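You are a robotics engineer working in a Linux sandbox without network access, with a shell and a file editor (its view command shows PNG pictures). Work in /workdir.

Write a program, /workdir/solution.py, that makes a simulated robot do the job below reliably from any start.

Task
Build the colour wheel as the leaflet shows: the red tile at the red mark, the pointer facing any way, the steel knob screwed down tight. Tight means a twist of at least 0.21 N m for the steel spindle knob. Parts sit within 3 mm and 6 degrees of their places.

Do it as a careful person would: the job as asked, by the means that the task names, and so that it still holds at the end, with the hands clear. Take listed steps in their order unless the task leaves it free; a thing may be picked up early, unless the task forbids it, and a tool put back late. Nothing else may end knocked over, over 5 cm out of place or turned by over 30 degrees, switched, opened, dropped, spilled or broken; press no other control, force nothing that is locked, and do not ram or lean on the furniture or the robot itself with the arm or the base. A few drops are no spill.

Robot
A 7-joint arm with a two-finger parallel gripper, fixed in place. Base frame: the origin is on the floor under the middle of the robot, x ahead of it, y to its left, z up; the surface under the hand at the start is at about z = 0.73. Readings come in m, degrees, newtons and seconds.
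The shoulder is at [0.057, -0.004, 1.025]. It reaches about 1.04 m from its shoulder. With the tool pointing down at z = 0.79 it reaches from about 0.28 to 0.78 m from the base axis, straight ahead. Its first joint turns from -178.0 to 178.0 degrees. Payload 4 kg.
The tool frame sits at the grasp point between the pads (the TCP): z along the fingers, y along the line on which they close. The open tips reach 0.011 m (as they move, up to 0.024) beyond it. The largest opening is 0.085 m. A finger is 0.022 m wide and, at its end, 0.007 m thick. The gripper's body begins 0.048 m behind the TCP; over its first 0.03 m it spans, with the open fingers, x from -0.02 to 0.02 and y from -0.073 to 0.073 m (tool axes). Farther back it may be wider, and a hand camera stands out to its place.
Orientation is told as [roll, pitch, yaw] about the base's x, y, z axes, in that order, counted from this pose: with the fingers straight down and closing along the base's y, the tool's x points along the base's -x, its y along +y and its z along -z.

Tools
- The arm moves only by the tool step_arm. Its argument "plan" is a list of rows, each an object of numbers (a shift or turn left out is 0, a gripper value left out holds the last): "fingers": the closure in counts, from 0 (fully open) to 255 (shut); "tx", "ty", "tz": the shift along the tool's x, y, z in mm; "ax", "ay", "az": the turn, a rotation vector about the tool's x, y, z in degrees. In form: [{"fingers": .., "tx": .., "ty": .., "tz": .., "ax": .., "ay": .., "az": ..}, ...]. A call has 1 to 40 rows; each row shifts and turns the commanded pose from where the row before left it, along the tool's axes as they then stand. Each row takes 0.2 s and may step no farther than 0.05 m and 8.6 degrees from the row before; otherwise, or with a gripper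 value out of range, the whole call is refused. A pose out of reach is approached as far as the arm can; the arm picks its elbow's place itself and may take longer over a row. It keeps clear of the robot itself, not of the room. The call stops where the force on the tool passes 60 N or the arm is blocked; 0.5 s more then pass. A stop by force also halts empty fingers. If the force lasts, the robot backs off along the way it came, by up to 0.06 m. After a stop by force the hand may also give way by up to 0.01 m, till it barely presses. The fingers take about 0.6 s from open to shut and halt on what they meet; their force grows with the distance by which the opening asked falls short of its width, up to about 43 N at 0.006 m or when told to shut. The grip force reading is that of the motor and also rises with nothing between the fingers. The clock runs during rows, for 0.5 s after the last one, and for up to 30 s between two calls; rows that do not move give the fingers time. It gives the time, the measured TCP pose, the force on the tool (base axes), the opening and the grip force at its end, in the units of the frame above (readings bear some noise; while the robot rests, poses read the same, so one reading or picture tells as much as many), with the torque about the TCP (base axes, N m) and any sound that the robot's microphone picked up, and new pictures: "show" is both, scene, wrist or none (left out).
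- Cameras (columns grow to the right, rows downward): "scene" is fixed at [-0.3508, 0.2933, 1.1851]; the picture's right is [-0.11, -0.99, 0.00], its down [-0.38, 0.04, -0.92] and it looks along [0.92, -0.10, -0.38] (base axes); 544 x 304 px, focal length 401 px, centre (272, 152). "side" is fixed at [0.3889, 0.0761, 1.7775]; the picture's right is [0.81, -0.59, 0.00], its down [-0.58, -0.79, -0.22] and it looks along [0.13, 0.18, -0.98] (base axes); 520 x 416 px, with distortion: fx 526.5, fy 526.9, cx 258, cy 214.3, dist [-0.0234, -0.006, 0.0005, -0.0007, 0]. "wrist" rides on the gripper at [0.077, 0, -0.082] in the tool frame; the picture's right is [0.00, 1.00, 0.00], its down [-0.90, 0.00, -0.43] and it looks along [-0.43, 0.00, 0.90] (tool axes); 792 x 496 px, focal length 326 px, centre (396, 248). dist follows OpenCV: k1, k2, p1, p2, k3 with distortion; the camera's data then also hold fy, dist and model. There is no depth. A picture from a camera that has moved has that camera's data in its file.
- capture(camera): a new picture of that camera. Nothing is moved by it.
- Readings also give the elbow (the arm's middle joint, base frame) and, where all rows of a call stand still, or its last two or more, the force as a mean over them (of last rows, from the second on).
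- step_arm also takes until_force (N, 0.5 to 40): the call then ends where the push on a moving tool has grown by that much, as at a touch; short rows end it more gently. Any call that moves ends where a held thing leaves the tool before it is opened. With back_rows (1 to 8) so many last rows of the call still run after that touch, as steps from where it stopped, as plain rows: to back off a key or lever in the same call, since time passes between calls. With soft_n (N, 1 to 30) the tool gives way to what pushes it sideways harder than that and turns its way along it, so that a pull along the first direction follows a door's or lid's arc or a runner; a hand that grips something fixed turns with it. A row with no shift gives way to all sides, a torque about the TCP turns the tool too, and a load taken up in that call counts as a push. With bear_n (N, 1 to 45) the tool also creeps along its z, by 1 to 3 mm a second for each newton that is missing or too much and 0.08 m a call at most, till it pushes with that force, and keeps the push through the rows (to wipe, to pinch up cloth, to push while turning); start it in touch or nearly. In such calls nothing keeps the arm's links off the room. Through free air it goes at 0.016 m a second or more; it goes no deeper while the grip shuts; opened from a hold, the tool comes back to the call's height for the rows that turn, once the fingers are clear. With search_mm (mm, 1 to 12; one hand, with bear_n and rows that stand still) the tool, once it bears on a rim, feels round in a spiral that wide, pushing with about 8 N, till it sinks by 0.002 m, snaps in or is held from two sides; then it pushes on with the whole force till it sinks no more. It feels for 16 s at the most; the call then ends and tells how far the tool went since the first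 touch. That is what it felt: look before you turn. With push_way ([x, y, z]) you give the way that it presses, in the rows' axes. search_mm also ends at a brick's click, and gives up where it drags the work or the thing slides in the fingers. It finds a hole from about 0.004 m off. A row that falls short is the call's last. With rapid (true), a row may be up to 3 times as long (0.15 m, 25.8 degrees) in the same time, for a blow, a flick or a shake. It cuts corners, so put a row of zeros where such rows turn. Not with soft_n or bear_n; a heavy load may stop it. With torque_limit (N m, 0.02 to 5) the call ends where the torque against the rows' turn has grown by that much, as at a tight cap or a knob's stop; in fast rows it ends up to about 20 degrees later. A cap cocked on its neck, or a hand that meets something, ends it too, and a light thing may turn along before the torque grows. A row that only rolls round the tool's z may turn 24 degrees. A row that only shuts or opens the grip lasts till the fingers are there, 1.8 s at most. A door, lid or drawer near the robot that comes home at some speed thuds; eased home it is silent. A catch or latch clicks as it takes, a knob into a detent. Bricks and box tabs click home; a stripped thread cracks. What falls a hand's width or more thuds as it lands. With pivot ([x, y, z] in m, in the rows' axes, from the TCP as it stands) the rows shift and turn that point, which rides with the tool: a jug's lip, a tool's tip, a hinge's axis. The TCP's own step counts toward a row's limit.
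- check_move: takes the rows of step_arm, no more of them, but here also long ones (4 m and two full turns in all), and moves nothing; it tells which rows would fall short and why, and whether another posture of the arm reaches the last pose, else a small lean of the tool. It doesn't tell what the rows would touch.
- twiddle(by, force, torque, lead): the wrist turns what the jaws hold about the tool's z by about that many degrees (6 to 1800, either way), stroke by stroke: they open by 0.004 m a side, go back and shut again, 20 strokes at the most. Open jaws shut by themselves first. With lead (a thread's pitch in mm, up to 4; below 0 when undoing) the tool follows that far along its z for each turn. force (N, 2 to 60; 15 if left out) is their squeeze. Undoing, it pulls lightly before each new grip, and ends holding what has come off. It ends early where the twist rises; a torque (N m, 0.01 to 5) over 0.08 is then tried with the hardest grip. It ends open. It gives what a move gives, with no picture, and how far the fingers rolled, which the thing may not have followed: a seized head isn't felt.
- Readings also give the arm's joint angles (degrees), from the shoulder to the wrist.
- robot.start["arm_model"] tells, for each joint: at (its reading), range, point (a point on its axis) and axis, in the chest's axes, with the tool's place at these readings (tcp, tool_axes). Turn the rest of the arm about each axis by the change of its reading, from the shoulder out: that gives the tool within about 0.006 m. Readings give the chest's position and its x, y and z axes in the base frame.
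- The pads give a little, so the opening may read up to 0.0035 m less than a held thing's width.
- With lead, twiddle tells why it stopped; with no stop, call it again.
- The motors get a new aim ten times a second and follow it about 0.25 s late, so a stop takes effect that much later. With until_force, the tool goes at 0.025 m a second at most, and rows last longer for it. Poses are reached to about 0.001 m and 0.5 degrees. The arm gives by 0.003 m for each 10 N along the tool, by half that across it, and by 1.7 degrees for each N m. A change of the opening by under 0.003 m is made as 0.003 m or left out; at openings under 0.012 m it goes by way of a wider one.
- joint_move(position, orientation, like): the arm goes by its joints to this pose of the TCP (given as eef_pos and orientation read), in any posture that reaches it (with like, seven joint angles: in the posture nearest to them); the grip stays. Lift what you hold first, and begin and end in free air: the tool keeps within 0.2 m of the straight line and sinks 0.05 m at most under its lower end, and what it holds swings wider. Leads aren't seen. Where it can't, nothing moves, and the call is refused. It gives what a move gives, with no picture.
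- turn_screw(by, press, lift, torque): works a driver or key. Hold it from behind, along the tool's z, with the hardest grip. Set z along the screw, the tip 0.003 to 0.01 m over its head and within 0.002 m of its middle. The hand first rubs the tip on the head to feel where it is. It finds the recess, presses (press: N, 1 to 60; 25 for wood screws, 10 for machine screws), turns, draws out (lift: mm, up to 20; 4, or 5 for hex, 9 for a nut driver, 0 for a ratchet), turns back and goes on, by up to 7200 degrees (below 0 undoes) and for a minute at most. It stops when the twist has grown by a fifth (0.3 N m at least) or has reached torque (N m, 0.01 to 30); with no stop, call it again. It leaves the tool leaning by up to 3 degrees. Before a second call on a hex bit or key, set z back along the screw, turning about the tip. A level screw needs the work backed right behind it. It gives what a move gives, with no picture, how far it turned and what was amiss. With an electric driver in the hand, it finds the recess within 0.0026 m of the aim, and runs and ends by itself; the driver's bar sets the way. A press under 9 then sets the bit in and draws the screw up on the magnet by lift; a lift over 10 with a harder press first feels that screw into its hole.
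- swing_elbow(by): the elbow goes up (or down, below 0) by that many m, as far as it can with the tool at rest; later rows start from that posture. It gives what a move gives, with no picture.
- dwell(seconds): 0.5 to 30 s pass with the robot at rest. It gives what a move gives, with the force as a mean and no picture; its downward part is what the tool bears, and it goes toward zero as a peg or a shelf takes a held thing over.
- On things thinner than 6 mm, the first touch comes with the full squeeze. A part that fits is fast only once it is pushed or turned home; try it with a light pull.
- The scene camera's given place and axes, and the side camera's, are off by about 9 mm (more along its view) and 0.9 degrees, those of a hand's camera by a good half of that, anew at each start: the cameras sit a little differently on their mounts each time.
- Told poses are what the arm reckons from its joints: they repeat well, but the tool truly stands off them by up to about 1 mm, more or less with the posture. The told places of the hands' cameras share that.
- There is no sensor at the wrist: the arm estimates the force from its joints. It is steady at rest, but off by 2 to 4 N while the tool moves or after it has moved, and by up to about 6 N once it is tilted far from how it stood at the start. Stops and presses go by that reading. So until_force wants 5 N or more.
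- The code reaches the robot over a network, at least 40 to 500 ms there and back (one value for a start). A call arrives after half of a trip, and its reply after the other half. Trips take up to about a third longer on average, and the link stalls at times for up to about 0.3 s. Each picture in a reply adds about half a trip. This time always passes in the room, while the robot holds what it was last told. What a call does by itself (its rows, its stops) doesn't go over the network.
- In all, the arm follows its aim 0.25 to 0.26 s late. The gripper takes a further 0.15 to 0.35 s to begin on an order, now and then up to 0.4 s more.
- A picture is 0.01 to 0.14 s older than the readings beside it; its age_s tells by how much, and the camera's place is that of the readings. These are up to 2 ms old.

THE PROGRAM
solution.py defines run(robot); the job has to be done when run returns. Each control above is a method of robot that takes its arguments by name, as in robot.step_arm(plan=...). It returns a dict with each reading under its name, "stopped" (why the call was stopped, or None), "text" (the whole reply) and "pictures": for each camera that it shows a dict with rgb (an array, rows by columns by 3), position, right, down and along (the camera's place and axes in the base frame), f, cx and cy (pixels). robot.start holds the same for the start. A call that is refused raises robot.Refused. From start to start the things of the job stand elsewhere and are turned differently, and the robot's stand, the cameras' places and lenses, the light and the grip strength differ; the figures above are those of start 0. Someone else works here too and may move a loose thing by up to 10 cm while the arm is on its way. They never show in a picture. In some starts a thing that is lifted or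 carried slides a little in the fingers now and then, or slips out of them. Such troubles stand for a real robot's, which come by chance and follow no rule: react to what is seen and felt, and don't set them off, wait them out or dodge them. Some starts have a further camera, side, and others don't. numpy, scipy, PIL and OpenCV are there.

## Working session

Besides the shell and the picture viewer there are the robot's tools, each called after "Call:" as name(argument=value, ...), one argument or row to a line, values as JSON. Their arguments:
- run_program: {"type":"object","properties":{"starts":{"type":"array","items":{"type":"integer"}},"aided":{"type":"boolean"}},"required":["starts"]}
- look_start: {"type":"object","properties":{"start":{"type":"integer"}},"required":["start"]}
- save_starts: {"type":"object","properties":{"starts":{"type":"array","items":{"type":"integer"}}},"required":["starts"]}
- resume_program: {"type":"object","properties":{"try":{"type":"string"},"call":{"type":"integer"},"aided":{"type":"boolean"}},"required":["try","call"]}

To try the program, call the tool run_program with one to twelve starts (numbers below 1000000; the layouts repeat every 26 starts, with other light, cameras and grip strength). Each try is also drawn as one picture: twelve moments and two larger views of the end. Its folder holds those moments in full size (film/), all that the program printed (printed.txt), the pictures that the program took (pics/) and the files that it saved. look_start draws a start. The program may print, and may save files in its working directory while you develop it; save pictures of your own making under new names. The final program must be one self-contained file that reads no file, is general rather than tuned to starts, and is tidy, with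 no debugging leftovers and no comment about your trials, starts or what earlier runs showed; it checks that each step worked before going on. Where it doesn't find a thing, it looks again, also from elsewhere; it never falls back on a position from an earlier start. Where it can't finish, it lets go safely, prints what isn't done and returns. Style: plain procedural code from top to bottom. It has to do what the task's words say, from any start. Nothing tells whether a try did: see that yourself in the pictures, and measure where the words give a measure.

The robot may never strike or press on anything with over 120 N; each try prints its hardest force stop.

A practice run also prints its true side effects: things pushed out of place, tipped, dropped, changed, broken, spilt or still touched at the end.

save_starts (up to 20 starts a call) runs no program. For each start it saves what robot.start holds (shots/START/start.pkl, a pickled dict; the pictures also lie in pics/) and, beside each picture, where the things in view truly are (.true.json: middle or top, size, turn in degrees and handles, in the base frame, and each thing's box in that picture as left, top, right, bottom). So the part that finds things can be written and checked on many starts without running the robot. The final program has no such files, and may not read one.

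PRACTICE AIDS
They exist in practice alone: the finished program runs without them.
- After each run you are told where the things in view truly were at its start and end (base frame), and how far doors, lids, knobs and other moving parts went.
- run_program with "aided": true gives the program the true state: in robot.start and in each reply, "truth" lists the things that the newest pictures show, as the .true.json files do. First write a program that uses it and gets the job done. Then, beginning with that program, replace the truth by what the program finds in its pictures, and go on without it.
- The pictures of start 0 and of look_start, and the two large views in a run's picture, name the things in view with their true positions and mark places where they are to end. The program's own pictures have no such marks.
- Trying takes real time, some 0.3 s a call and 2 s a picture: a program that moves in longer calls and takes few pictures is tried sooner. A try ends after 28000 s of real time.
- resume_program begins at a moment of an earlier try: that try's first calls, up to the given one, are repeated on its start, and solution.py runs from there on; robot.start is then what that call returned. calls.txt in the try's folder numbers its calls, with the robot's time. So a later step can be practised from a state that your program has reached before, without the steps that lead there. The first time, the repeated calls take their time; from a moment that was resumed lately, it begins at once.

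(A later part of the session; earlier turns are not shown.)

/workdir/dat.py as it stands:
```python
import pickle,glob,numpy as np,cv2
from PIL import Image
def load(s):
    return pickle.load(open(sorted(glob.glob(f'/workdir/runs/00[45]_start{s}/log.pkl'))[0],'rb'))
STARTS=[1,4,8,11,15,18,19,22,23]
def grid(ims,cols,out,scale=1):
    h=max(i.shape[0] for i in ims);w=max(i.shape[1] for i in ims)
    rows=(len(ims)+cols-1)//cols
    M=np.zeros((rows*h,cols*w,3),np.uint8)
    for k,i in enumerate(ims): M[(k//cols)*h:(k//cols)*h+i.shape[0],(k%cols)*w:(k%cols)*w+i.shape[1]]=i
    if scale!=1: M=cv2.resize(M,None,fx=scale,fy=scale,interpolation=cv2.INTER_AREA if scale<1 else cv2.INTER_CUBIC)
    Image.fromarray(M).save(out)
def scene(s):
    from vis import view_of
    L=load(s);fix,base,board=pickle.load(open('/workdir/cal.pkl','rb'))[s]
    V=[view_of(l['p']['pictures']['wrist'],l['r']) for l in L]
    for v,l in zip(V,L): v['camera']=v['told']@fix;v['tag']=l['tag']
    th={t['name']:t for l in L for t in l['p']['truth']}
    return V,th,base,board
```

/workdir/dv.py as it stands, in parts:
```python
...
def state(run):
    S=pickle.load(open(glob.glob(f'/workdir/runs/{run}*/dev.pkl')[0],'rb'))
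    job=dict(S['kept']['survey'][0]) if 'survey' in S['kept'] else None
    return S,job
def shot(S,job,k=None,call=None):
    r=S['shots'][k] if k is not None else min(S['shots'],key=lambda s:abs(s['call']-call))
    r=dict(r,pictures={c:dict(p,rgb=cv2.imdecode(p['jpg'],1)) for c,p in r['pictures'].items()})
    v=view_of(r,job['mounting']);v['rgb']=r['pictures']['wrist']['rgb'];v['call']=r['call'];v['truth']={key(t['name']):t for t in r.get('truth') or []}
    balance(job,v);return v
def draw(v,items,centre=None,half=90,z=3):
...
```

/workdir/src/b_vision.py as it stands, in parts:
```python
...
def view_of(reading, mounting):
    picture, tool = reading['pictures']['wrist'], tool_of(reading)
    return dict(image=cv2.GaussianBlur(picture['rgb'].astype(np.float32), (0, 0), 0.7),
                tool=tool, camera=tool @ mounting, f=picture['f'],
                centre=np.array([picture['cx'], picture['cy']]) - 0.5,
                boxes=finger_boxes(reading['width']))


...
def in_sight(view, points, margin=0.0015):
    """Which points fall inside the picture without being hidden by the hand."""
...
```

```bash
cd /workdir; cat src/e_plan.py src/f_work.py; cat dv.py
```

```text
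# ---------------------------------------------------------------- choosing grasps

def pinches(name, pose):
    """Ways to pinch a part: the middle between the pads, the line they close on, and the width."""
    if name in TILES:
        ways = [((0, 0), 90, 0.044), ((0, 0.0153), 0, 0.068),
                ((-0.005, 0.0033), -22.2, 0.0628), ((0.005, 0.0033), 22.2, 0.0628)]
    elif name == 'pointer':
        ways = [((0, 0), 90, 0.019)]
    else:
        level = np.degrees(np.arctan2(-pose[2, 0], pose[2, 1]))
        ways = [((0, 0), level + way, 2 * SHAPES[name]['radius']) for way in range(0, 180, 15)]
    return [(moved(pose, np.r_[middle, 0]), pose[:3, :3] @ turn(UP, way + back) @ X, width)
            for middle, way, width in ways for back in (0, 180)]


def grasps(name, pose):
    """Tool poses that hold a part, each with its width and a cost for lean and for a short bite."""
    height, found = SHAPES[name]['height'], []
    axis = pose[:3, 2] * -np.sign(pose[2, 2] + 1e-9)
    contact = np.outer(np.linspace(-0.47, 0.47, 16) * height, axis)
    for middle, across, width in pinches(name, pose):
        down = unit(across * across[2] - UP)
        for along in [turn(across, lean) @ down for lean in range(-45, 46, 9)] + [axis]:
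            lean, askew = angle(along, -UP), angle(along, axis)
            if lean > 50:
                continue
            axes = np.c_[np.cross(across, along), across, along]
            for slide in (0, 0.006 * np.sign(axes[2, 0]))[:1 + (abs(axes[2, 0]) > 0.25)]:
                for depth in np.arange(-0.0025, 0.007, 0.0015):
                    x, _, z = (contact @ axes - [slide, 0, depth]).T
                    bite = np.clip((0.011 - abs(x)) / 0.003, 0, 1) * np.clip(-z / 0.002, 0, 1)
                    bite = 1000 * height * bite.mean()
                    if bite > 3:
                        cost = 0.3 * max(0, 8 - bite) ** 2 + 0.03 * lean + 0.05 * askew + 100 * abs(slide)
                        cost += 6 * (name in TILES and width > 0.05)
                        place = middle + axes @ [slide, 0, depth - tip_reach(width)]
                        found.append((cost, frame(axes, place), width))
    return sorted(found, key=lambda grasp: grasp[0])


def crowding(job, balls, opening, poses):
    """A cost for how tightly the hand fits at these poses; infinite where it doesn't."""
    boxes, gap = hand_boxes(opening), 1
    for pose in poses:
        gap = min(gap, clearance(job, balls, boxes, pose))
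        if gap < 0.0005:
            return np.inf
    return 0.8 * max(0, 3.5 - 1000 * gap) ** 2 + 0.1 * max(0, 10 - 1000 * gap)


def plan_release(job, balls, name, hold, width, target):
    """The best way to set a held part down as target, or one that looks the same: (cost, pose, drop)."""
    options = []
    for yaw in [0] if name in TILES and distance(target, seat(job['base'], name)) < 0.01 else range(0, 360, 30):
        for flip in (0, 180):
            pose = target @ frame(turn(UP, yaw) @ turn(Y, flip))
            tool = pose @ inverse(hold)
            if tool[2, 2] < -0.25 and not overreach(job['arm'], shift(UP * 0.04) @ tool).any():
                options += [(250 * drop + crowding(job, balls, width + 0.006, [shift(UP * drop) @ tool]), pose, drop)
                            for drop in (0, 0.002, 0.004, 0.007, 0.01, 0.013)]
    best = np.inf, None, 0
    for cost, pose, drop in sorted(options, key=lambda option: option[0]):
        if cost < best[0]:
            ends = [posture(job['arm'], shift(UP * up) @ pose @ inverse(hold)) for up in (0, 0.04)]
            if all(joints is not None for joints in ends):
                cost += max(0, abs(ends[0][6]) - 130) / 30
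                best = min(best, (cost, pose, drop), key=lambda option: option[0])
    return best


def free_spot(job, balls, name):
    """A level pose for the part on a bare stretch of the board, well within reach."""
    spots = board_spots(job, 0.015, SHAPES[name]['radius'] + 0.005)
    standing = balls[balls[:, 2] > spots[0, 2] + 0.002]
    room = np.array([np.linalg.norm(standing[:, :2] - spot[:2], axis=1).min() for spot in spots])
    out = np.linalg.norm((spots - job['arm']['shoulder'])[:, :2], axis=1)
    way = np.linalg.norm(spots - job['parts'][name][:3, 3], axis=1)
    merit = np.minimum(room, SHAPES[name]['radius'] + 0.035) - np.maximum(0, abs(out - 0.52) - 0.14) - 0.03 * way
    return shift(spots[merit.argmax()] + UP * SHAPES[name]['height'] / 2)


def fits_spindle(hold):
    """The knob can only be turned if it is held on the tool's axis."""
    return tilt(hold) < 3 and np.linalg.norm(hold[:2, 3]) < 0.002


def plan_grasp(job, name):
    """The best (tool pose, width) for taking a part: straight to its seat, or else to a free spot."""
    pose, balls, arm = job['parts'][name], obstacles(job, name), job['arm']
    spot, onward = free_spot(job, balls, name), {}
    least, best = np.inf, None
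    for cost, tool, width in grasps(name, pose):
        if cost >= least:
            break
        approach = [tool @ shift(-UP * back) for back in (0, 0.02, STAND_OFF)]
        if overreach(arm, shift(UP * 0.02) @ tool).any():
            continue
        cost += max(crowding(job, balls, width + 0.012, approach), crowding(job, balls, width, [tool]))
        if cost >= least:
            continue
        hold = inverse(tool) @ pose
        key = tuple(np.round(np.r_[hold[:3, 2] * 20, hold[:3, 3] * 2000, width * 1000, hold[:3, 1] * (name in TILES)]))
        if key not in onward:
            direct = name != 'knob' or fits_spindle(hold)
            onward[key] = plan_release(job, balls, name, hold, width, seat(job['base'], name))[0] if direct else np.inf
            if onward[key] > 12:
                onward[key] = min(onward[key], 12 + plan_release(job, balls, name, hold, width, spot)[0])
        if cost + onward[key] < least and all(posture(arm, step) is not None for step in approach[::2]):
            least, best = cost + onward[key], (tool, width)
            job['why'] = f'cost {cost:.1f}+{onward[key]:.1f} lean {angle(tool[:3, 2], -UP):.0f} w {width * 1000:.0f} hold {np.round(hold[:3, 3] * 1000, 1)}'  #DEV
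    return best


# ---------------------------------------------------------------- handling the parts

def pick(job, name):
    """Takes a part from where it was last seen. Tells whether it is in the fingers."""
    grasp = plan_grasp(job, name)
    if grasp is None:
        return False
    log(' grasp', name, job['why'], level=2)  #DEV
    tool, width = grasp
    pose = job['parts'][name]
    hold = inverse(tool) @ pose
    set_fingers(job, width + 0.012)
    travel(job, tool @ shift(-UP * STAND_OFF))
    view = picture(job)
    balance(job, view)
    pose = fit([view], SHAPES[name], pose, [5, 4, 3, 2, 2], [0.001, 0.001, 0.0001, 0.002, 0.002, 0.01])
    log(' pre', name, round(likeness([view], name, pose), 2), mm(pose_gap(job['parts'][name], pose)), level=2)  #DEV
    if likeness([view], name, pose) < 0.45:
        return False
    job['parts'][name], tool = pose, pose @ inverse(hold)
    glide(job, [tool @ shift(-UP * 0.028)])
    if not glide(job, [tool], stride=0.003, until_force=8):
        set_fingers(job, 0)
        log(' grip', name, job['reading']['width'], job['reading']['ft_force'], level=2)  #DEV
        if -0.005 < job['reading']['width'] - width < 0.003:
            job['held'], job['hold'], job['held_width'] = name, hold, width
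            glide(job, [shift(UP * 0.018) @ job['aim']], stride=0.01)
            return job['held'] is not None
        set_fingers(job, width + 0.012)
    glide(job, [job['aim'] @ shift(-UP * STAND_OFF)])
    return False


def check_hold(job):
    """Takes a picture and finds in it how the part sits in the fingers. Returns the view."""
    view = picture(job)
    balance(job, view)
    if job['held']:
        name, hold = job['held'], job['hold']
        own = [dict(view, camera=inverse(view['tool']) @ view['camera'], tool=np.eye(4))]
        doubt = np.array([0.0004, 0.0002, 0.0004, 0.003, 0.01, 0.003])
        kept = fit(own, SHAPES[name], hold, [4, 3, 2, 2], doubt)
        slid = [fit(own, SHAPES[name], about(hold[:3, 3], Y, tip) @ shift([x, 0, z]) @ hold,
                    [9, 7, 5, 4, 3, 2, 2], doubt * [8, 1, 8, 1, 15, 1])
                for x, z in ((0, 0), (0, 0.006), (0.006, 0), (-0.006, 0)) for tip in (0, -15, 15)]
        slid = max(slid, key=lambda pose: likeness(own, name, pose))
        job['hold'] = slid if likeness(own, name, slid) > likeness(own, name, kept) + 0.05 else kept
        log(' hold', name, round(likeness(own, name, kept), 2), mm(pose_gap(hold, kept)), round(likeness(own, name, slid), 2), mm(pose_gap(hold, slid)), level=2 if job['hold'] is kept else 1)  #DEV
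    return view


def let_go(job):
    """Opens the fingers a little and takes them up and away."""
    name, job['held'] = job['held'], None
    if name:
        job['parts'][name] = job['tool'] @ job['hold']
        set_fingers(job, job['held_width'] + 0.006)
    glide(job, [shift(UP * 0.035) @ job['aim']], stride=0.012)


def park(job):
    """Sets the held part down flat on a free spot of the board."""
    name, balls = job['held'], obstacles(job)
    spot = free_spot(job, balls, name)
    _, pose, drop = plan_release(job, balls, name, job['hold'], job['held_width'], spot)
    if pose is None:
        pose, drop = job['parts'][name], 0.001
    log(' park', name, np.round(pose[:3, 3], 3), drop)  #DEV
    travel(job, shift(UP * 0.03) @ pose @ inverse(job['hold']))
    check_hold(job)
    if job['held']:
        glide(job, [shift(UP * (drop + 0.0005)) @ pose @ inverse(job['hold'])], stride=0.002, until_force=6)
    let_go(job)


def entry_height(job, name):
    """How far above its seat a part first meets the spindle, or the tiles beside it."""
    if name in TILES:
        return TILE['height']
    return SPINDLE_LENGTH - sum(SHAPES[other]['height'] for other in STACK[:STACK.index(name)])


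def put_on(job, name):
    """Lowers the held part onto its pegs or the spindle and lets go. Tells whether it went on."""
    entry = entry_height(job, name)
    for attempt in range(5):
        planned = job['hold']
        cost, pose, drop = plan_release(job, obstacles(job), name, planned, job['held_width'], seat(job['base'], name))
        if cost > 15 or name == 'knob' and not fits_spindle(planned):
            return False
        travel(job, shift(UP * (entry + 0.014)) @ pose @ inverse(planned))
        view = check_hold(job)
        if not job['held']:
            return False
        if distance(planned, job['hold']) > 0.002 or angle(planned[:3, 2], job['hold'][:3, 2]) > 3:
            continue
        base = fit([view], BASE, job['base'], [4, 3, 2, 2], [0.0003, 0.0003, 0.0001] + [1e-4] * 3)
        log(' base', name, mm(pose_gap(job['base'], base))[:3], 'drop', drop, level=2)  #DEV
        tool = base @ inverse(job['base']) @ pose @ inverse(job['hold'])
        glide(job, [shift(UP * (entry + 0.004)) @ tool])
        if name == 'knob':
            return screw_on(job, tool)
        stopped = (glide(job, [shift(UP * max(drop, entry - 0.008)) @ tool], stride=0.001, until_force=6)
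                   or glide(job, [shift(UP * drop) @ tool], stride=0.003, until_force=8))
        short = job['tool'][2, 3] - tool[2, 3]
        log(' insert', name, stopped, 'short', round(short * 1000, 1), job['reading']['ft_force'], level=1 if stopped else 2)  #DEV
        if not job['held']:
            return False
        if short < max(drop + 0.002, entry - 0.008):
            let_go(job)
            job['parts'][name] = pose
            return True
        glide(job, [shift(UP * (entry + 0.014 - short)) @ job['aim']], stride=0.01)
    return False


def screw_on(job, tool):
    robot = job['robot']
    entry = entry_height(job, 'knob')
    stopped = glide(job, [shift(UP * (entry - 0.006)) @ tool], stride=0.001, until_force=5)
    log(' knob', stopped, (job['tool'][2, 3] - tool[2, 3]) * 1000, job['reading']['ft_force'])  #DEV
    for by in (360, 720, 1800, 1800, 1800):
        reading = robot.twiddle(by=by, force=15, torque=0.3, lead=1.25)
        log(reading['text'], (reading['eef_pos'][2] - tool[2, 3]) * 1000)  #DEV
        job['held'] = None
        take_note(job, reading)
        if reading['stopped']:
            break
    job['parts']['knob'] = seat(job['base'], 'knob')
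    let_go(job)
    return True


def in_place(job, name):
    pose, target = job['parts'][name], seat(job['base'], name)
    turned = angle(pose[:3, 1], target[:3, 1]) if name in TILES else 0
    return distance(pose, target) < 0.003 and tilt(pose) < 5 and turned < 5


def install(job, name):
    """Brings one part to its place, looking again after every try. Tells whether it is there."""
    for attempt in range(10):
        if locate(job, name) is None:
            return False
        if in_place(job, name):
            log('DONE', name, attempt, mm(pose_gap(seat(job['base'], name), job['parts'][name]))[:3], level=1 if attempt > 1 else 2)  #DEV
            job['done'].append(name)
            return True
        if pick(job, name) and not put_on(job, name) and job['held']:
            park(job)
    return False


def run(robot):
    start = robot.start
    job = dict(robot=robot, arm=arm_of(start), reading=start, tool=tool_of(start), aim=tool_of(start),
               mounting=CAMERA, tan=TAN, clutter=np.empty((0, 3)), parts={}, done=[], held=None)
    view = find_base(job)
    if view is None:
        print('Not done: the base of the colour wheel was not found.')
        return
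    views = calibrate_camera(job, view)
    views += sweep(job, [(0, -0.22), (0, 0.22)], (-45, -150, -315))
    survey(job, views, TILES + STACK)
    map_clutter(job, views)
    keep(job, views, 'survey')  #DEV
    for name in TILES + STACK:
        if not install(job, name):
            print('Not done:', ', '.join(other for other in TILES + STACK if other not in job['done']))
            break
    glide(job, [shift(UP * 0.05) @ job['aim']])
import pickle,glob,sys,time
from dat import grid
def log(*a,**k): print(*a)
def mm(gap): return np.round(gap * np.repeat([1000, 57.3], 3), 1)
for f in sorted(glob.glob('/workdir/src/*.py')): exec(open(f).read())
np.set_printoptions(suppress=True,linewidth=170,precision=3)
def key(n): return {'brass':'spacer','steel':'knob','wooden':'pointer'}.get(n.split()[0],n.split()[0])
def versus(job,name,pose): return '' if pose is None else f'{pose[:3,3]} {tilt(pose):.0f}'
def state(run):
    S=pickle.load(open(glob.glob(f'/workdir/runs/{run}*/dev.pkl')[0],'rb'))
    job=dict(S['kept']['survey'][0]) if 'survey' in S['kept'] else None
    return S,job
def shot(S,job,k=None,call=None):
    r=S['shots'][k] if k is not None else min(S['shots'],key=lambda s:abs(s['call']-call))
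    r=dict(r,pictures={c:dict(p,rgb=cv2.imdecode(p['jpg'],1)) for c,p in r['pictures'].items()})
    v=view_of(r,job['mounting']);v['rgb']=r['pictures']['wrist']['rgb'];v['call']=r['call'];v['truth']={key(t['name']):t for t in r.get('truth') or []}
    balance(job,v);return v
def draw(v,items,centre=None,half=90,z=3):
    c=project(v,centre if centre is not None else items[0][1][:3,3]);x0,y0=np.round(c-half).astype(int)
    im=cv2.warpAffine(v['rgb'],np.float32([[z,0,-x0*z+(z-1)/2],[0,z,-y0*z+(z-1)/2]]),(2*half*z,2*half*z),flags=cv2.INTER_CUBIC)
    for (n,P),col in zip(items,[(255,0,255),(0,255,0),(0,255,255),(255,255,0)]*5):
        pts,_,_=shape_edges(v,SHAPES[n] if isinstance(n,str) else n,P);pts=pts[in_sight(v,pts)]
        for p in (project(v,pts)-[x0,y0])*z+(z-1)/2: cv2.circle(im,tuple(int(a) for a in np.round(p*16)),16,col,-1,cv2.LINE_AA,4)
    cv2.putText(im,str(v['call']),(4,16),0,.6,(255,0,0),2)
    return im
```

```bash
cd /workdir; cat runs/007_start7/dev.log | cut -c1-220 | head -150; ls runs/007_start7; ls runs
```

```text
2 [9]   travel level 0.993 joints [ 38.  29.  -4.  77.   0.  75. 134.] want [ 41.  29.   0.  78.  -1.  75. 135.]
2 [11]   travel level 0.968 joints [57. 40. 21. 64. -8. 83. 46.] want [47. 40.  0. 64.  5. 83. 38.]
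2 [13]   travel level 0.965 joints [ 51.  43.  37.  65. -28.  87. -22.] want [ 34.  40.   0.  64.  -5.  83. -38.]
2 [15]   travel level 0.965 joints [  74.   40.   64.   79.  -34.   83. -106.] want [  40.   29.    0.   78.    1.   74. -135.]
2 [17]   travel level 0.867 joints [ 43.  47.  39.  85. -50.  78. -40.] want [ 22.  43.   0.  84. -26.  65. -57.]
2 [19]   travel level 0.867 joints [ 60.  32.  29. 103. -22.  44.  20.] want [ 40.  30.   0. 102.  -0.  41.   0.]
2 [21]   travel level 0.869 joints [69. 43. 17. 84. 14. 62. 68.] want [59. 42.  0. 84. 26. 65. 58.]
2 [23]   travel level 0.869 joints [ 24.  30.   4.  83.   2.  64. 130.] want [ 22.  30.   0.  83.   4.  64. 128.]
2 [25]   travel level 0.956 joints [ 32.  45.  29.  59. -17.  84.  39.] want [20. 44.  0. 58.  2. 83. 27.]
2 [27]   travel level 0.956 joints [ 48.  42.  67.  85. -44.  78. -96.] want [  11.   30.    0.   83.   -4.   64. -128.]
2 [30]   travel level 0.956 joints [ 64.  27. -10.  89.  10.  62. 123.] want [ 71.  26.   0.  90.   4.  61. 128.]
2 [32]   travel level 0.956 joints [76. 39. 15. 68. -7. 78. 33.] want [69. 39.  0. 68.  2. 78. 26.]
2 [34]   travel level 0.956 joints [  94.   34.   55.   91.  -34.   70. -101.] want [  60.   26.    0.   90.   -4.   61. -127.]
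2 [35] survey red 0.87 err [-0.5  0.3  0.2] tilt 0/0
2 [35] survey orange 0.81 err [-0.   0.4  0.2] tilt 0/0
2 [35] survey yellow 0.91 err [ 0.7 -0.8  0.1] tilt 0/0
2 [35] survey green 0.9 err [ 0.3 -0.9  0.1] tilt 0/0
2 [35] survey teal 0.89 err [-0.   0.3  0.1] tilt 0/0
2 [35] survey blue 0.94 err [ 0.3 -1.7  0.1] tilt 0/0
2 [35] survey purple 0.92 err [ 1.  -0.4  0.1] tilt 0/0
2 [35] survey pink 0.88 err [ 0.4 -0.4  0.2] tilt 0/0
2 [35] survey black 0.74 err [-0.4 -1.1  0.7] tilt 4/0
2 [35] survey grey 0.77 err [ 0.6 -0.7  0.2] tilt 0/0
2 [35] survey white 0.88 err [ 0.7 -1.4  0.2] tilt 0/0
2 [35] survey spacer 0.82 err [ 0.3 -1.5  0.2] tilt 0/0
2 [35] survey pointer 0.93 err [ 0.4 -1.5  0.8] tilt 0/0
2 [35] survey knob 0.76 err [ 0.  -0.9  0.2] tilt 0/0
2 [37]   travel level 0.927 joints [ 69.  39.  -8.  75.  18.  60. 117.] want [ 74.  39.   0.  75.  12.  59. 121.]
2 [40]   travel level 0.909 joints [  81.   52.   42.   75.  -50.   64. -100.] want [  60.   47.    0.   74.  -13.   52. -123.]
2 [41]  locate red 0.84 err [-0.2 -0.4  0.1] tilt 0/0
2 [41]  grasp red cost 2.1+0.6 lean 18 w 44 hold [ 0.   0.  21.7]
2 [43]   travel level 0.811 joints [ 66.  60.  28.  58. -43.  76. -57.] want [ 55.  59.   0.  58. -19.  69. -69.]
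2 [44]  pre red 0.85 [ 0.4  0.1  0.   0.   0.  -0.1]
2 [47]  grip red 0.044 [-1.3, -0.8, 0.1]
2 [49]   travel level 0.858 joints [58. 51. 13. 76. 10. 56. 80.] want [51. 50.  0. 76. 21. 58. 72.]
2 [50]  hold red 0.78 [-0.8  0.  -0.5  0.  -0.1  0. ] 0.8 [-1.4  0.1  0.1  0.  -0.3  0. ]
2 [50]  base red [-0.1 -0.   0.1] drop 0
2 [53]  insert red None short 0.4 [-2.4, 2.3, 4.6]
2 [56]   travel level 0.83 joints [ 45.  40.  -3.  85.  16.  48. 119.] want [ 47.  40.   0.  85.  14.  48. 121.]
2 [60]   travel level 0.865 joints [ 64.  48.  51.  86. -54.  64. -93.] want [  36.   40.    0.   85.  -14.   48. -121.]
2 [61]  locate red 0.81 err [ 0.3 -1.3 -0. ] tilt 0/0
2 [61] DONE red 1 [ 0.6 -0.6 -0. ]
2 [63]   travel level 0.849 joints [ 32.  49.   2.  70.  10.  53. 125.] want [ 31.  49.   0.  70.  12.  53. 123.]
2 [66]   travel level 0.849 joints [ 44.  56.  50.  71. -56.  68. -98.] want [  21.   49.    0.   70.  -12.   53. -123.]
2 [67]  locate orange 0.83 err [-0.2 -0.6  0.1] tilt 0/0
2 [67]  grasp orange cost 2.1+0.6 lean 18 w 44 hold [-0.  -0.  21.7]
2 [69]   travel level 0.811 joints [ 26.  72.  35.  32. -45.  95. -42.] want [ 18.  70.   0.  32. -14.  89. -51.]
2 [70]  pre orange 0.85 [ 0.5 -0.1  0.   0.   0.   0.1]
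2 [73]  grip orange 0.044 [-0.2, -0.4, -0.6]
2 [75]   travel level 0.87 joints [55. 58. 27. 62. -9. 75. 55.] want [44. 57.  0. 62. 13. 75. 42.]
1 [76]  hold orange 0.24 [-0.   0.  -0.1  0.  -0.   0. ] 0.72 [-1.1  0.3 -1.   0.   0.8  0. ]
2 [76]  base orange [-0.   0.1  0. ] drop 0
2 [79]  insert orange None short 1.0 [-2.0, -0.6, 3.1]
2 [82]   travel level 0.829 joints [ 46.  39.   8.  88.   7.  45. 126.] want [ 42.  39.   0.  88.  14.  46. 120.]
2 [86]   travel level 0.865 joints [ 63.  50.  59.  89. -60.  67. -88.] want [  30.   39.    0.   88.  -14.   46. -120.]
2 [87]  locate orange 0.82 err [ 0.2 -0.9 -0.1] tilt 0/0
2 [87] DONE orange 1 [ 0.3 -1.2 -0.1]
2 [89]   travel level 0.861 joints [ 67.  32.  -1. 105.  18.  36. 115.] want [ 68.  32.   0. 105.  18.  36. 115.]
2 [91]   travel level 0.849 joints [ 89.  41.  54. 106. -57.  56. -80.] want [  55.   32.    0.  105.  -18.   36. -114.]
2 [92]  locate yellow 0.82 err [ 0.8 -0.9  0.1] tilt 0/0
2 [92]  grasp yellow cost 1.2+3.1 lean 9 w 44 hold [ 0.  -0.  21.7]
1 [94]   rebase None [ 2.  -0.4 -0.5  0.3  0.2  0.1] [0.5, 1.9, -0.1]
2 [95]   travel level 0.813 joints [ 52.  36. -16. 108.  23.  30. 147.] want [ 63.  35.   0. 109.   4.  28. 164.]
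2 [96]  pre yellow 0.83 [-0.3 -0.1  0.   0.  -0.  -0.1]
1 [98]   rebase None [ 1.5  0.5 -1.6 -0.   0.2  0.3] [0.2, 2.0, 1.3]
2 [99]  grip yellow 0.044 [-0.7, 2.7, 1.0]
2 [102]   travel level 0.893 joints [ 48.  50.  27.  78. -19.  65.  26.] want [34. 48.  0. 77.  2. 63. 10.]
2 [103]  hold yellow 0.48 [-0.3  0.1 -0.3  0.  -0.2  0. ] 0.52 [-0.1  0.1 -0.7  0.  -0.1 -0. ]
2 [103]  base yellow [-0.   0.1  0.1] drop 0
2 [106]  insert yellow None short 1.2 [-0.6, 3.4, 0.8]
1 [107]   rebase None [-0.4 -2.2  1.   0.   0.  -0.1] [1.3, 0.5, -2.0]
2 [109]   travel level 0.832 joints [ 40.  34.   1.  98.  14.  41. 119.] want [ 39.  34.   0.  97.  15.  42. 118.]
2 [113]   travel level 0.865 joints [ 61.  44.  55.  98. -56.  60. -86.] want [  27.   34.    0.   97.  -15.   42. -118.]
2 [114]  locate yellow 0.83 err [ 0.8 -0.7 -0.1] tilt 0/0
2 [114] DONE yellow 1 [-0.5 -0.9 -0.1]
2 [116]   travel level 0.849 joints [ 17.  33.   5. 104.  12.  36. 120.] want [ 14.  33.   0. 104.  17.  37. 115.]
2 [119]   travel level 0.921 joints [ 36.  36.  60. 105. -51.  61. -83.] want [  -3.   26.    0.  104.  -15.   44. -115.]
2 [120]  locate green 0.85 err [-0.  -0.7  0.1] tilt 0/0
2 [120]  grasp green cost 2.1+0.6 lean 18 w 44 hold [ 0.   0.  21.7]
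2 [122]   travel level 0.907 joints [ -5.  42.   2.  96. -26.  48. 116.] want [ -7.  42.   0.  96. -25.  47. 114.]
2 [123]  pre green 0.75 [-0.1 -0.2 -0.   0.   0.   0. ]
2 [126]  grip green 0.044 [0.6, 0.2, 1.1]
2 [128]   travel level 0.834 joints [ 71.  37.  41. 118. -36.  21.  -7.] want [ 43.  33.   0. 117.  36.  21. -75.]
1 [129]  hold green 0.21 [ 0.1  0.1 -0.1  0.  -0.  -0. ] 0.54 [-0.7  0.1  5.1  0.  -3.3 -0.1]
2 [130]   travel level 0.838 joints [ 74.  37.  42. 121. -36.  16.  -8.] want [ 45.  32.   0. 119.  49.  20. -89.]
1 [131]  hold green 0.54 [-0.2 -0.  -0.3  0.  -0.1 -0.1] 0.62 [ 0.1  0.1 -0.9  0.   0.5 -0.1]
2 [131]  base green [-0.2  0.3  0.1] drop 0
2 [133]    text step_arm t: 477.9 eef_pos: [0.4375, 0.2638, 0.7988] orientation: [0.0, 20.9, -179.7] ft_force: [0.9, 2.2, 0.6] wrist_torque: [-0.18, 0.2, 0.04] width: 0.044 finger_force: 30.7 joint angles: [70.7, 38.8, 3
1 [133]   rebase stopped in row 13: the force on the tool changed by as much as was asked; the commanded pose now lies on the row's line, as far along as the tool got [-0.1 -0.7  3.3  0.  -0.1  0.1] [0.9, 2.2, 0.6]
1 [133]  insert green stopped in row 13: the force on the tool changed by as much as was asked; the commanded pose now lies on the row's line, as far along as the tool got short 11.3 [0.9, 2.2, 0.6]
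2 [135]   travel level 0.841 joints [ 73.  37.  42. 120. -35.  18.  -9.] want [ 44.  32.   0. 119.  47.  20. -87.]
2 [136]  hold green 0.62 [ 0.3  0.1  0.1  0.   0.1 -0.1] 0.63 [ 0.3  0.1  0.   0.   0.2 -0.1]
2 [136]  base green [0.1 0.2 0. ] drop 0
2 [138]    text step_arm t: 489.5 eef_pos: [0.4378, 0.2637, 0.7992] orientation: [0.1, 20.4, 180.0] ft_force: [-0.6, 1.8, 1.7] wrist_torque: [-0.07, -0.02, -0.01] width: 0.044 finger_force: 30.1 joint angles: [70.6, 38.8
1 [138]   rebase stopped in row 12: the force on the tool changed by as much as was asked; the commanded pose now lies on the row's line, as far along as the tool got [ 0.1 -0.8  3.7 -0.   0.3 -0.2] [-0.6, 1.8, 1.7]
1 [138]  insert green stopped in row 12: the force on the tool changed by as much as was asked; the commanded pose now lies on the row's line, as far along as the tool got short 11.7 [-0.6, 1.8, 1.7]
2 [140]   travel level 0.841 joints [ 73.  37.  41. 120. -34.  17. -10.] want [ 44.  32.   0. 119.  46.  20. -87.]
2 [141]  hold green 0.61 [ 0.2  0.1 -0.   0.   0.1 -0. ] 0.62 [ 0.3  0.1 -0.2  0.   0.1 -0. ]
2 [141]  base green [0.2 0.1 0. ] drop 0
2 [143]    text step_arm t: 501.0 eef_pos: [0.4377, 0.2644, 0.7993] orientation: [0.1, 20.9, -179.8] ft_force: [1.2, 1.3, 2.6] wrist_torque: [0.02, 0.25, 0.05] width: 0.044 finger_force: 30.2 joint angles: [70.5, 38.6, 3
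1 [143]   rebase stopped in row 12: the force on the tool changed by as much as was asked; the commanded pose now lies on the row's line, as far along as the tool got [ 0.   0.   3.8 -0.  -0.3  0.1] [1.2, 1.3, 2.6]
1 [143]  insert green stopped in row 12: the force on the tool changed by as much as was asked; the commanded pose now lies on the row's line, as far along as the tool got short 11.8 [1.2, 1.3, 2.6]
2 [145]   travel level 0.841 joints [ 73.  37.  40. 120. -33.  17. -11.] want [ 44.  32.   0. 119.  46.  20. -86.]
2 [146]  hold green 0.62 [-0.1  0.1 -0.   0.  -0.1 -0.1] 0.66 [ 2.   0.2 -2.5 -0.   4.1  0. ]
2 [146]  base green [0.  0.2 0. ] drop 0
2 [148]    text step_arm t: 512.7 eef_pos: [0.4379, 0.2646, 0.7994] orientation: [-0.1, 20.6, 180.0] ft_force: [2.1, 1.7, 0.7] wrist_torque: [-0.1, 0.21, 0.01] width: 0.044 finger_force: 30.9 joint angles: [69.9, 38.5, 3
1 [148]   rebase stopped in row 13: the force on the tool changed by as much as was asked; the commanded pose now lies on the row's line, as far along as the tool got [ 0.4 -0.   3.9  0.2  0.1 -0. ] [2.1, 1.7, 0.7]
1 [148]  insert green stopped in row 13: the force on the tool changed by as much as was asked; the commanded pose now lies on the row's line, as far along as the tool got short 11.9 [2.1, 1.7, 0.7]
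1 [149]  park green [0.521 0.057 0.747] 0
2 [150]   travel level 0.838 joints [ 59.  52.  60. 110. -40.  38. -42.] want [  21.   38.    0.  108.   37.   36. -112.]
1 [151]  hold green 0.5 [ 0.  -0.1 -0.2 -0.   0.1  0. ] 0.67 [ 1.5 -0.1 -1.7  0.   0.5 -0. ]
2 [156]   travel level 0.805 joints [ 17.  30.   4. 109.  15.  34. 117.] want [ 14.  30.   0. 109.  18.  34. 114.]
1 [159]   rebase None [ 0.8  0.4  2.1 -0.1  0.2 -0.1] [0.2, -0.1, -1.2]
2 [160]   travel level 0.923 joints [ 37.  32.  58. 110. -48.  58. -83.] want [  -4.   23.    0.  109.  -16.   42. -113.]
1 [161]   rebase None [ 0.3 -0.7  2.2 -0.1  0.1 -0. ] [2.6, 2.1, 0.2]
2 [161]  locate green 0.88 err [ 0.1 -0.8  0.1] tilt 0/0
2 [161]  grasp green cost 2.1+0.6 lean 18 w 44 hold [ 0.  -0.  21.7]
2 [163]   travel level 0.811 joints [ 52.  44.  47. 109. -23.  34. -57.] want [  21.   37.    0.  108.   31.   36. -107.]
2 [164]  pre green 0.82 [ 0.2 -0.1 -0.  -0.  -0.   0.1]
2 [167]  grip green 0.044 [0.8, 0.7, 1.5]
2 [169]   travel level 0.834 joints [ 62.  35.  27. 117. -10.  17. -32.] want [ 43.  33.   0. 117.  36.  21. -75.]
2 [170]  hold green 0.5 [-0.4  0.1 -0.1 -0.  -0.3  0. ] 0.51 [-0.7  0.1  0.2  0.  -0.7  0. ]
2 [170]  base green [0.1 0.1 0.1] drop 0
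1 [172]   rebase None [-0.2  0.5 -2.2 -0.2  0.   0. ] [1.1, 1.9, 0.6]
2 [173]  insert green None short 1.7 [-0.4, 2.4, 0.7]
2 [176]   travel level 0.831 joints [ 25.  31. -22. 107.  34.  41. 100.] want [ 41.  29.   0. 107.  17.  37. 115.]
2 [180]   travel level 0.865 joints [ 51.  31.  33. 108. -40.  45. -94.] want [  27.   29.    0.  107.  -17.   37. -115.]
2 [181]  locate green 0.82 err [ 0.1 -0.9 -0.1] tilt 0/0
1 [181] DONE green 2 [-0.3 -0.8 -0. ]
1 [183]   rebase None [-0.6  1.5  1.4 -0.1 -0.  -0.2] [0.9, 1.6, 1.0]
2 [183]   travel level 0.849 joints [ 16.  51. -18.  67.  29.  58. 114.] want [ 24.  50.   0.  68.  12.  54. 124.]
2 [186]   travel level 0.873 joints [  29.   52.   31.   69.  -40.   61. -107.] want [  14.   50.    0.   68.  -12.   54. -124.]
2 [187]  locate teal 0.8 err [-0.1 -0.4  0.1] tilt 0/0
2 [187]  grasp teal cost 2.1+0.6 lean 18 w 44 hold [ 0.   0.  21.7]
2 [189]   travel level 0.811 joints [  32.   50.   31.   86.  -50.   44. -115.] want [  14.   47.    0.   85.  -15.   34. -140.]
2 [190]  pre teal 0.8 [ 0.  -0.2 -0.   0.  -0.  -0.2]
2 [193]  grip teal 0.044 [1.2, 1.8, 3.7]
2 [195]   travel level 0.87 joints [ 32.  39.   9. 102. -30.  50. -48.] want [ 27.  39.   0. 102. -24.  47. -54.]
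2 [196]  hold teal 0.73 [ 0.3  0.1  0.2  0.  -0.2  0. ] 0.74 [ 0.2  0.1  0.5  0.  -0.6  0. ]
2 [196]  base teal [ 0.1 -0.   0. ] drop 0
2 [199]  insert teal None short 0.7 [-0.4, 3.3, 0.2]
2 [203]   travel level 0.831 joints [ 25.  30. -31. 112.  40.  42.  93.] want [ 47.  26.   0. 112.  18.  35. 113.]
2 [207]   travel level 0.865 joints [ 50.  27.  24. 113. -35.  40. -97.] want [  32.   26.    0.  112.  -18.   35. -113.]
2 [208]  locate teal 0.81 err [ 0.8 -1.1 -0.1] tilt 0/0
2 [208] DONE teal 1 [-0.4 -0.6 -0.1]
2 [210]   travel level 0.849 joints [ 59.  32. -40. 118.  51.  41.  81.] want [ 88.  25.   0. 119.  21.  30. 109.]
1 [212]   rebase None [-2.9  0.1  0.1 -0.1  0.2  0.2] [-0.4, 2.1, -1.2]
1 [213]   rebase None [-4.1  0.1 -0.1  0.2 -0.1  0.3] [0.5, 0.8, -0.5]
2 [213]   travel level 0.849 joints [  81.   25.   11.  120.  -30.   31. -100.] want [  72.   25.    0.  119.  -21.   30. -109.]
2 [214]  locate blue 0.82 err [ 0.8 -1.2  0.1] tilt 0/0
calls.txt
dev.log
dev.pkl
film
film.png
pics
printed.txt
solution.py
003_start0
004_start23
005_start1
005_start11
005_start15
005_start18
005_start19
005_start22
005_start4
005_start8
006_start1
007_start7
```

View /workdir/start0/pics/000_scene.png

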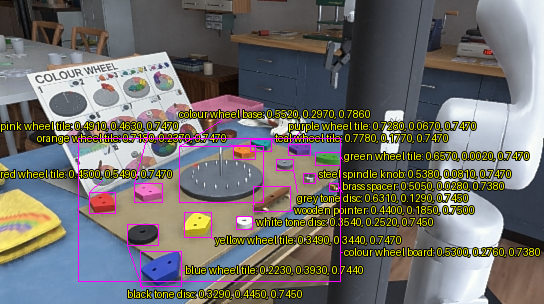

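```bash
cd /workdir; cat t19.py; cat dat.py | head -60; sed -n 150,400p runs/007_start7/dev.log | grep -v travel | cut -c1-200 | tail -90
```

```text
from dv import *
import dat
def sets():
    S,job=state('007');job['mounting']=CAMERA
    yield 7,[shot(S,job,k=k) for k in S['kept']['survey'][1][:8]]
    for s in dat.STARTS:
        L=dat.load(s);V=[view_of(dict(l['r'],pictures=l['p']['pictures']),np.eye(4))|dict(rgb=l['p']['pictures']['wrist']['rgb'],call=s) for l in L[:9]]
        yield s,V[3:9]+V[1:3]
ims=[];out={}
for s,V in sets():
    for v in V: v['camera']=v['tool']@CAMERA
    b=spot_base(V[0]);job=dict(mounting=CAMERA,base=b,board=b@inverse(BASE_ON_BOARD))
    for k in range(2,len(V)+1): calibrate(job,V[:k],[20,14,10,7,4,3],False)
    m0=job['mounting'];z0=job['base'][2,3];t=time.time()
    m1=job['mounting'];t=time.time()-t
    calibrate(job,V,[14, 12, 10, 8, 6, 4, 3, 2, 2],True)
    blend = dict(V[-1], image=np.mean([view['image'] for view in V], 0))
    res=[np.linalg.norm(mm(pose_gap(job['base'],fit([v],BASE,job['base'],[3,2,2],[.003,.003,1e-5,1e-5,1e-5,1e-5])))[:2]) for v in V]
    print(s,round(V[0]['f']),mm(pose_gap(CAMERA,job['mounting'])),mm(pose_gap(m0,job['mounting'])),[round(t['support'].mean(),2) for t in pad_terms(V,2)],round(z0,4),round(job['base'][2,3],4),np.round(res,1),round(t,1))
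    out[s]=job
pickle.dump(out,open('cal2.pkl','wb'));print(CAMERA)
import pickle,glob,numpy as np,cv2
from PIL import Image
def load(s):
    return pickle.load(open(sorted(glob.glob(f'/workdir/runs/00[45]_start{s}/log.pkl'))[0],'rb'))
STARTS=[1,4,8,11,15,18,19,22,23]
def grid(ims,cols,out,scale=1):
    h=max(i.shape[0] for i in ims);w=max(i.shape[1] for i in ims)
    rows=(len(ims)+cols-1)//cols
    M=np.zeros((rows*h,cols*w,3),np.uint8)
    for k,i in enumerate(ims): M[(k//cols)*h:(k//cols)*h+i.shape[0],(k%cols)*w:(k%cols)*w+i.shape[1]]=i
    if scale!=1: M=cv2.resize(M,None,fx=scale,fy=scale,interpolation=cv2.INTER_AREA if scale<1 else cv2.INTER_CUBIC)
    Image.fromarray(M).save(out)
def scene(s):
    from vis import view_of
    L=load(s);fix,base,board=pickle.load(open('/workdir/cal.pkl','rb'))[s]
    V=[view_of(l['p']['pictures']['wrist'],l['r']) for l in L]
    for v,l in zip(V,L): v['camera']=v['told']@fix;v['tag']=l['tag']
    th={t['name']:t for l in L for t in l['p']['truth']}
    return V,th,base,board
2 [394]  base spacer [0.5 0.1 0. ] drop 0
2 [397]  insert spacer None short 0.6 [1.9, 2.3, -0.1]
1 [404]   rebase None [-2.1  1.3  0.6 -0.3  0.   0. ] [-0.4, 0.2, -1.8]
2 [405]  locate spacer 0.72 err [ 0.9 -0.8 -1.5] tilt 0/0
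2 [405] DONE spacer 1 [-0.1 -0.7 -1.5]
1 [410]   rebase None [-1.5  1.6 -0.3  0.4 -0.  -0.2] [0.2, 3.0, 0.4]
2 [411]  locate pointer 0.85 err [-0.1 -0.9  0.2] tilt 0/0
2 [411]  grasp pointer cost 0.4+0.6 lean 0 w 19 hold [ 0.   0.  19.6]
2 [414]  pre pointer 0.81 [ 0.3  0.2  0.   0.   0.  -0.1]
2 [417]  grip pointer 0.0188 [2.7, -0.4, 0.2]
1 [420]  hold pointer 0.54 [-0.3  0.2 -0.1  0.  -0.1  0. ] 0.75 [-1.4  0.2 -0.4  0.   0.9  0. ]
2 [420]  base pointer [0.2 0.1 0. ] drop 0
2 [423]  insert pointer None short 0.3 [0.8, 0.9, 0.2]
1 [430]   rebase None [-1.1  1.8  0.5 -0.4  0.   0.3] [1.7, 0.9, 0.3]
2 [431]  locate pointer 0.73 err [ 0.3 -0.4 -0.2] tilt 0/0
2 [431] DONE pointer 1 [ 0.3 -0.3 -0.6]
1 [435]   rebase None [-1.1  1.7 -0.8  0.4  0.2 -0.2] [-0.1, 2.9, 1.0]
2 [436]  locate knob 0.71 err [ 0.2 -0.5  0.1] tilt 0/0
2 [436]  grasp knob cost 0.3+0.0 lean 0 w 28 hold [ 0.   0.  23.5]
2 [440]  pre knob 0.63 [-0.   0.1 -0.  -0.  -0.   0. ]
2 [443]  grip knob 0.0296 [-0.4, 1.4, 0.3]
2 [446]  hold knob 0.62 [-0.2  0.1 -0.2  0.  -0.1 -0. ] 0.62 [-0.9  0.1  0.2  0.  -2.3  0. ]
2 [446]  base knob [0.1 0.2 0. ] drop 0
1 [448]  knob None 10.728089860592371 [1.3, 1.4, -0.4]
1 [449] t: 1594.4
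eef_pos: [0.4458, 0.3331, 0.8572]
orientation: [0.0, -0.1, 77.6]
ft_force: [-0.6, -0.2, 0.9]
mean force: [-0.45, -0.26, 0.97]
wrist_torque: [0.08, -0.19, 0.15]
width: 0.0444
finger_force: 0.0
joint angles: [57.2, 39.7, 27.3, 90.0, -21.0, 55.4, -125.7]
elbow: [0.2119, 0.224, 1.347]
chest position: [-0.0001, -0.0, 1.0249]
chest axes: [[1.0, 0.0, 0.0], [0.0, 1.0, 0.0], [0.0, 0.0, 1.0]]
fingers rolled: 360.0
strokes: 3 9.82808986059236
1 [449]   rebase None [ -0.2   0.7  -1.7  -0.1  -0.2 180. ] [-0.6, -0.2, 0.9]
1 [450] t: 1653.3
eef_pos: [0.4458, 0.3329, 0.8547]
orientation: [0.2, -0.2, 78.1]
ft_force: [0.2, 0.0, -1.0]
mean force: [0.12, -0.1, -0.99]
wrist_torque: [0.05, -0.09, 0.07]
width: 0.0444
finger_force: 0.1
joint angles: [57.1, 39.9, 27.3, 90.1, -21.3, 55.2, -124.8]
elbow: [0.213, 0.2249, 1.3462]
chest position: [-0.0001, -0.0, 1.0249]
chest axes: [[1.0, 0.0, 0.0], [0.0, 1.0, 0.0], [0.0, 0.0, 1.0]]
fingers rolled: 720.0
strokes: 5 7.328089860592413
1 [450]   rebase None [ 0.  -0.2 -2.5  0.1  0.2  0.5] [0.2, 0.0, -1.0]
1 [451] t: 1714.5
eef_pos: [0.4455, 0.3324, 0.8535]
orientation: [0.3, -0.4, 17.9]
ft_force: [-1.2, 0.2, 0.4]
mean force: [-1.23, 0.33, 0.41]
wrist_torque: [0.12, -0.26, 0.05]
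width: 0.0444
finger_force: 0.1
joint angles: [65.9, 43.2, 42.9, 91.2, -33.4, 58.5, -175.2]
elbow: [0.1849, 0.263, 1.3281]
chest position: [-0.0001, -0.0, 1.0249]
chest axes: [[1.0, 0.0, 0.0], [0.0, 1.0, 0.0], [0.0, 0.0, 1.0]]
fingers rolled: 780.0
strokes: 5 6.128089860592434
1 [451]   rebase None [ -0.3  -0.5  -1.2   0.2  -0.1 -60.2] [-1.2, 0.2, 0.4]
2 [452]    text twiddle t: 1778.0 eef_pos: [0.4457, 0.3323, 0.8514] orientation: [-0.9, 0.1, 171.0] ft_force: [1.1, 0.0, 0.5] mean force: [1.1, 0.14, 0.43] wrist_torque: [-0.1, 0.2, 0.2] width: 0.0444
1 [452] t: 1778.0
eef_pos: [0.4457, 0.3323, 0.8514]
orientation: [-0.9, 0.1, 171.0]
ft_force: [1.1, 0.0, 0.5]
mean force: [1.1, 0.14, 0.43]
wrist_torque: [-0.1, 0.2, 0.2]
width: 0.0444
finger_force: 0.0
joint angles: [41.9, 37.9, 2.6, 90.6, -2.7, 50.8, -47.3]
elbow: [0.256, 0.1691, 1.3571]
chest position: [-0.0001, -0.0, 1.0249]
chest axes: [[1.0, 0.0, 0.0], [0.0, 1.0, 0.0], [0.0, 0.0, 1.0]]
fingers rolled: 553.0
strokes: 6
stopped: the twist at the wrist rose to the torque asked for 4.028089860592443
1 [452]   rebase the twist at the wrist rose to the torque asked for [  0.2  -0.1  -2.1  -0.6  -1.7 153.1] [1.1, 0.0, 0.5]
1 [458]   rebase None [-1.6  1.4 -0.2  0.   0.1 -0.2] [0.0, 0.6, 0.6]
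2 [459]  locate knob 0.71 err [ 0.3 -0.3 -0.6] tilt 0/0
2 [459] DONE knob 1 [ 0.3 -0.3 -0.5]
1 [460] cpu 93 pictures 113
```

```bash
cd /workdir; sed -n 40,56p runs/007_start7/calls.txt | cut -c1-400; cat t26.py | head -40
```

```text
40 169.6 s step_arm
41 170.6 s step_arm
42 174.2 s step_arm
43 177.8 s step_arm
44 178.8 s step_arm
45 179.9 s step_arm
46 182.8 s step_arm
47 185.1 s step_arm
48 186.3 s step_arm
49 194.9 s step_arm
50 195.9 s step_arm
51 197.2 s step_arm
52 200.5 s step_arm
53 201.9 s step_arm
54 203.5 s step_arm
55 204.9 s step_arm
56 208.3 s step_arm
from dv import *
import dv
S,job0=state('007');job=dict(job0,**pickle.load(open('cal2.pkl','rb'))[7])
import re
L=open('runs/007_start7/dev.log').read()
def edges(v,sh,P):
    t=edge_terms(v,sh,P,2);return t['support'].mean() if t else 0
H=[(int(c),n) for c,n in re.findall(r'\[(\d+)\]  hold (\w+)',L) if n in TILES and int(c) not in (131,136,141,146)]
ims=[]
for bev in (.0002,.0004):
  sh=prism(tile_outline(), 0.016, bev, [(ring(0.0034, 24, peg), 0) for peg in PEGS], count=80)
  for c,n in H:
    z=.0217;v=shot(S,job,call=c);own=dict(v,camera=inverse(v['tool'])@v['camera'],tool=np.eye(4))
    C=[fit([own],sh,frame(turn(Y,l)@turn(UP,y),[x,0,z]),[9,7,5,4,3,2,2,2,2],[.004,.001,.004,.01,.1,.01]) for l in (-18,9,18) for y in (0,180) for x in (-.001,.001)]
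    P=max(C,key=lambda P:edges(own,sh,P))
    print(c,n,round(edges(own,sh,P),2),((P[:3,3]-[0,0,z])*1000).round(1),Rotation.from_matrix(P[:3,:3]).as_euler('xyz',degrees=True).round(1))
    if c in (129,170) and bev==.0004: ims.append(draw(own,[(sh,P)],np.array([0,0,.014]),110,3))
grid(ims,2,'v/a.png')
```

```bash
cd /workdir; cat > t27.py <<'E'
from dv import *
import dat
S,job0=state('007');C=pickle.load(open('cal2.pkl','rb'));job=dict(job0,**C[7])
ims=[]
for c in (434,436,440,446,456,459):
    v=shot(S,job,call=c);t=v['truth'].get('knob')
    if t: ims.append(draw(v,[],np.array(t['centre']),45,4))
for s in (23,8):
    L=dat.load(s);j=C[s];best=[]
    for l in L:
        v=view_of(dict(l['r'],pictures=l['p']['pictures']),j['mounting'])|dict(rgb=l['p']['pictures']['wrist']['rgb'],call=s)
        t=[t for t in l['p']['truth'] if 'knob' in t['name']]
        if t and in_sight(v,np.array([t[0]['centre']]))[0]: best.append((np.linalg.norm(v['camera'][:3,3]-t[0]['centre']),v,t[0]))
    best.sort(key=lambda b:b[0])
    for d,v,t in best[:3]: ims.append(draw(v,[],np.array(t['centre']),45,4));print(s,d,t)
grid(ims,4,'v/a.png')
E
python t27.py
```

```text
23 0.21273016711394588 {'name': 'steel spindle knob', 'centre': [0.507, 0.047, 0.742], 'size': [0.029, 0.029, 0.016], 'yaw': -79.0, 'tilt': 44, 'foot_top_z': [0.722, 0.762]}
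23 0.2528903618716197 {'name': 'steel spindle knob', 'centre': [0.507, 0.047, 0.742], 'size': [0.029, 0.029, 0.016], 'yaw': -79.0, 'tilt': 44, 'foot_top_z': [0.722, 0.762]}
23 0.2988991909368419 {'name': 'steel spindle knob', 'centre': [0.507, 0.047, 0.742], 'size': [0.029, 0.029, 0.016], 'yaw': -79.0, 'tilt': 44, 'foot_top_z': [0.722, 0.762]}
8 0.2148032001297413 {'name': 'steel spindle knob', 'centre': [0.499, 0.052, 0.74], 'size': [0.029, 0.029, 0.016], 'yaw': 171.0, 'tilt': 14, 'foot_top_z': [0.727, 0.752]}
8 0.25535115528765445 {'name': 'steel spindle knob', 'centre': [0.499, 0.052, 0.74], 'size': [0.029, 0.029, 0.016], 'yaw': 171.0, 'tilt': 14, 'foot_top_z': [0.727, 0.752]}
8 0.25649807640779476 {'name': 'steel spindle knob', 'centre': [0.499, 0.052, 0.74], 'size': [0.029, 0.029, 0.016], 'yaw': 171.0, 'tilt': 14, 'foot_top_z': [0.727, 0.752]}
```

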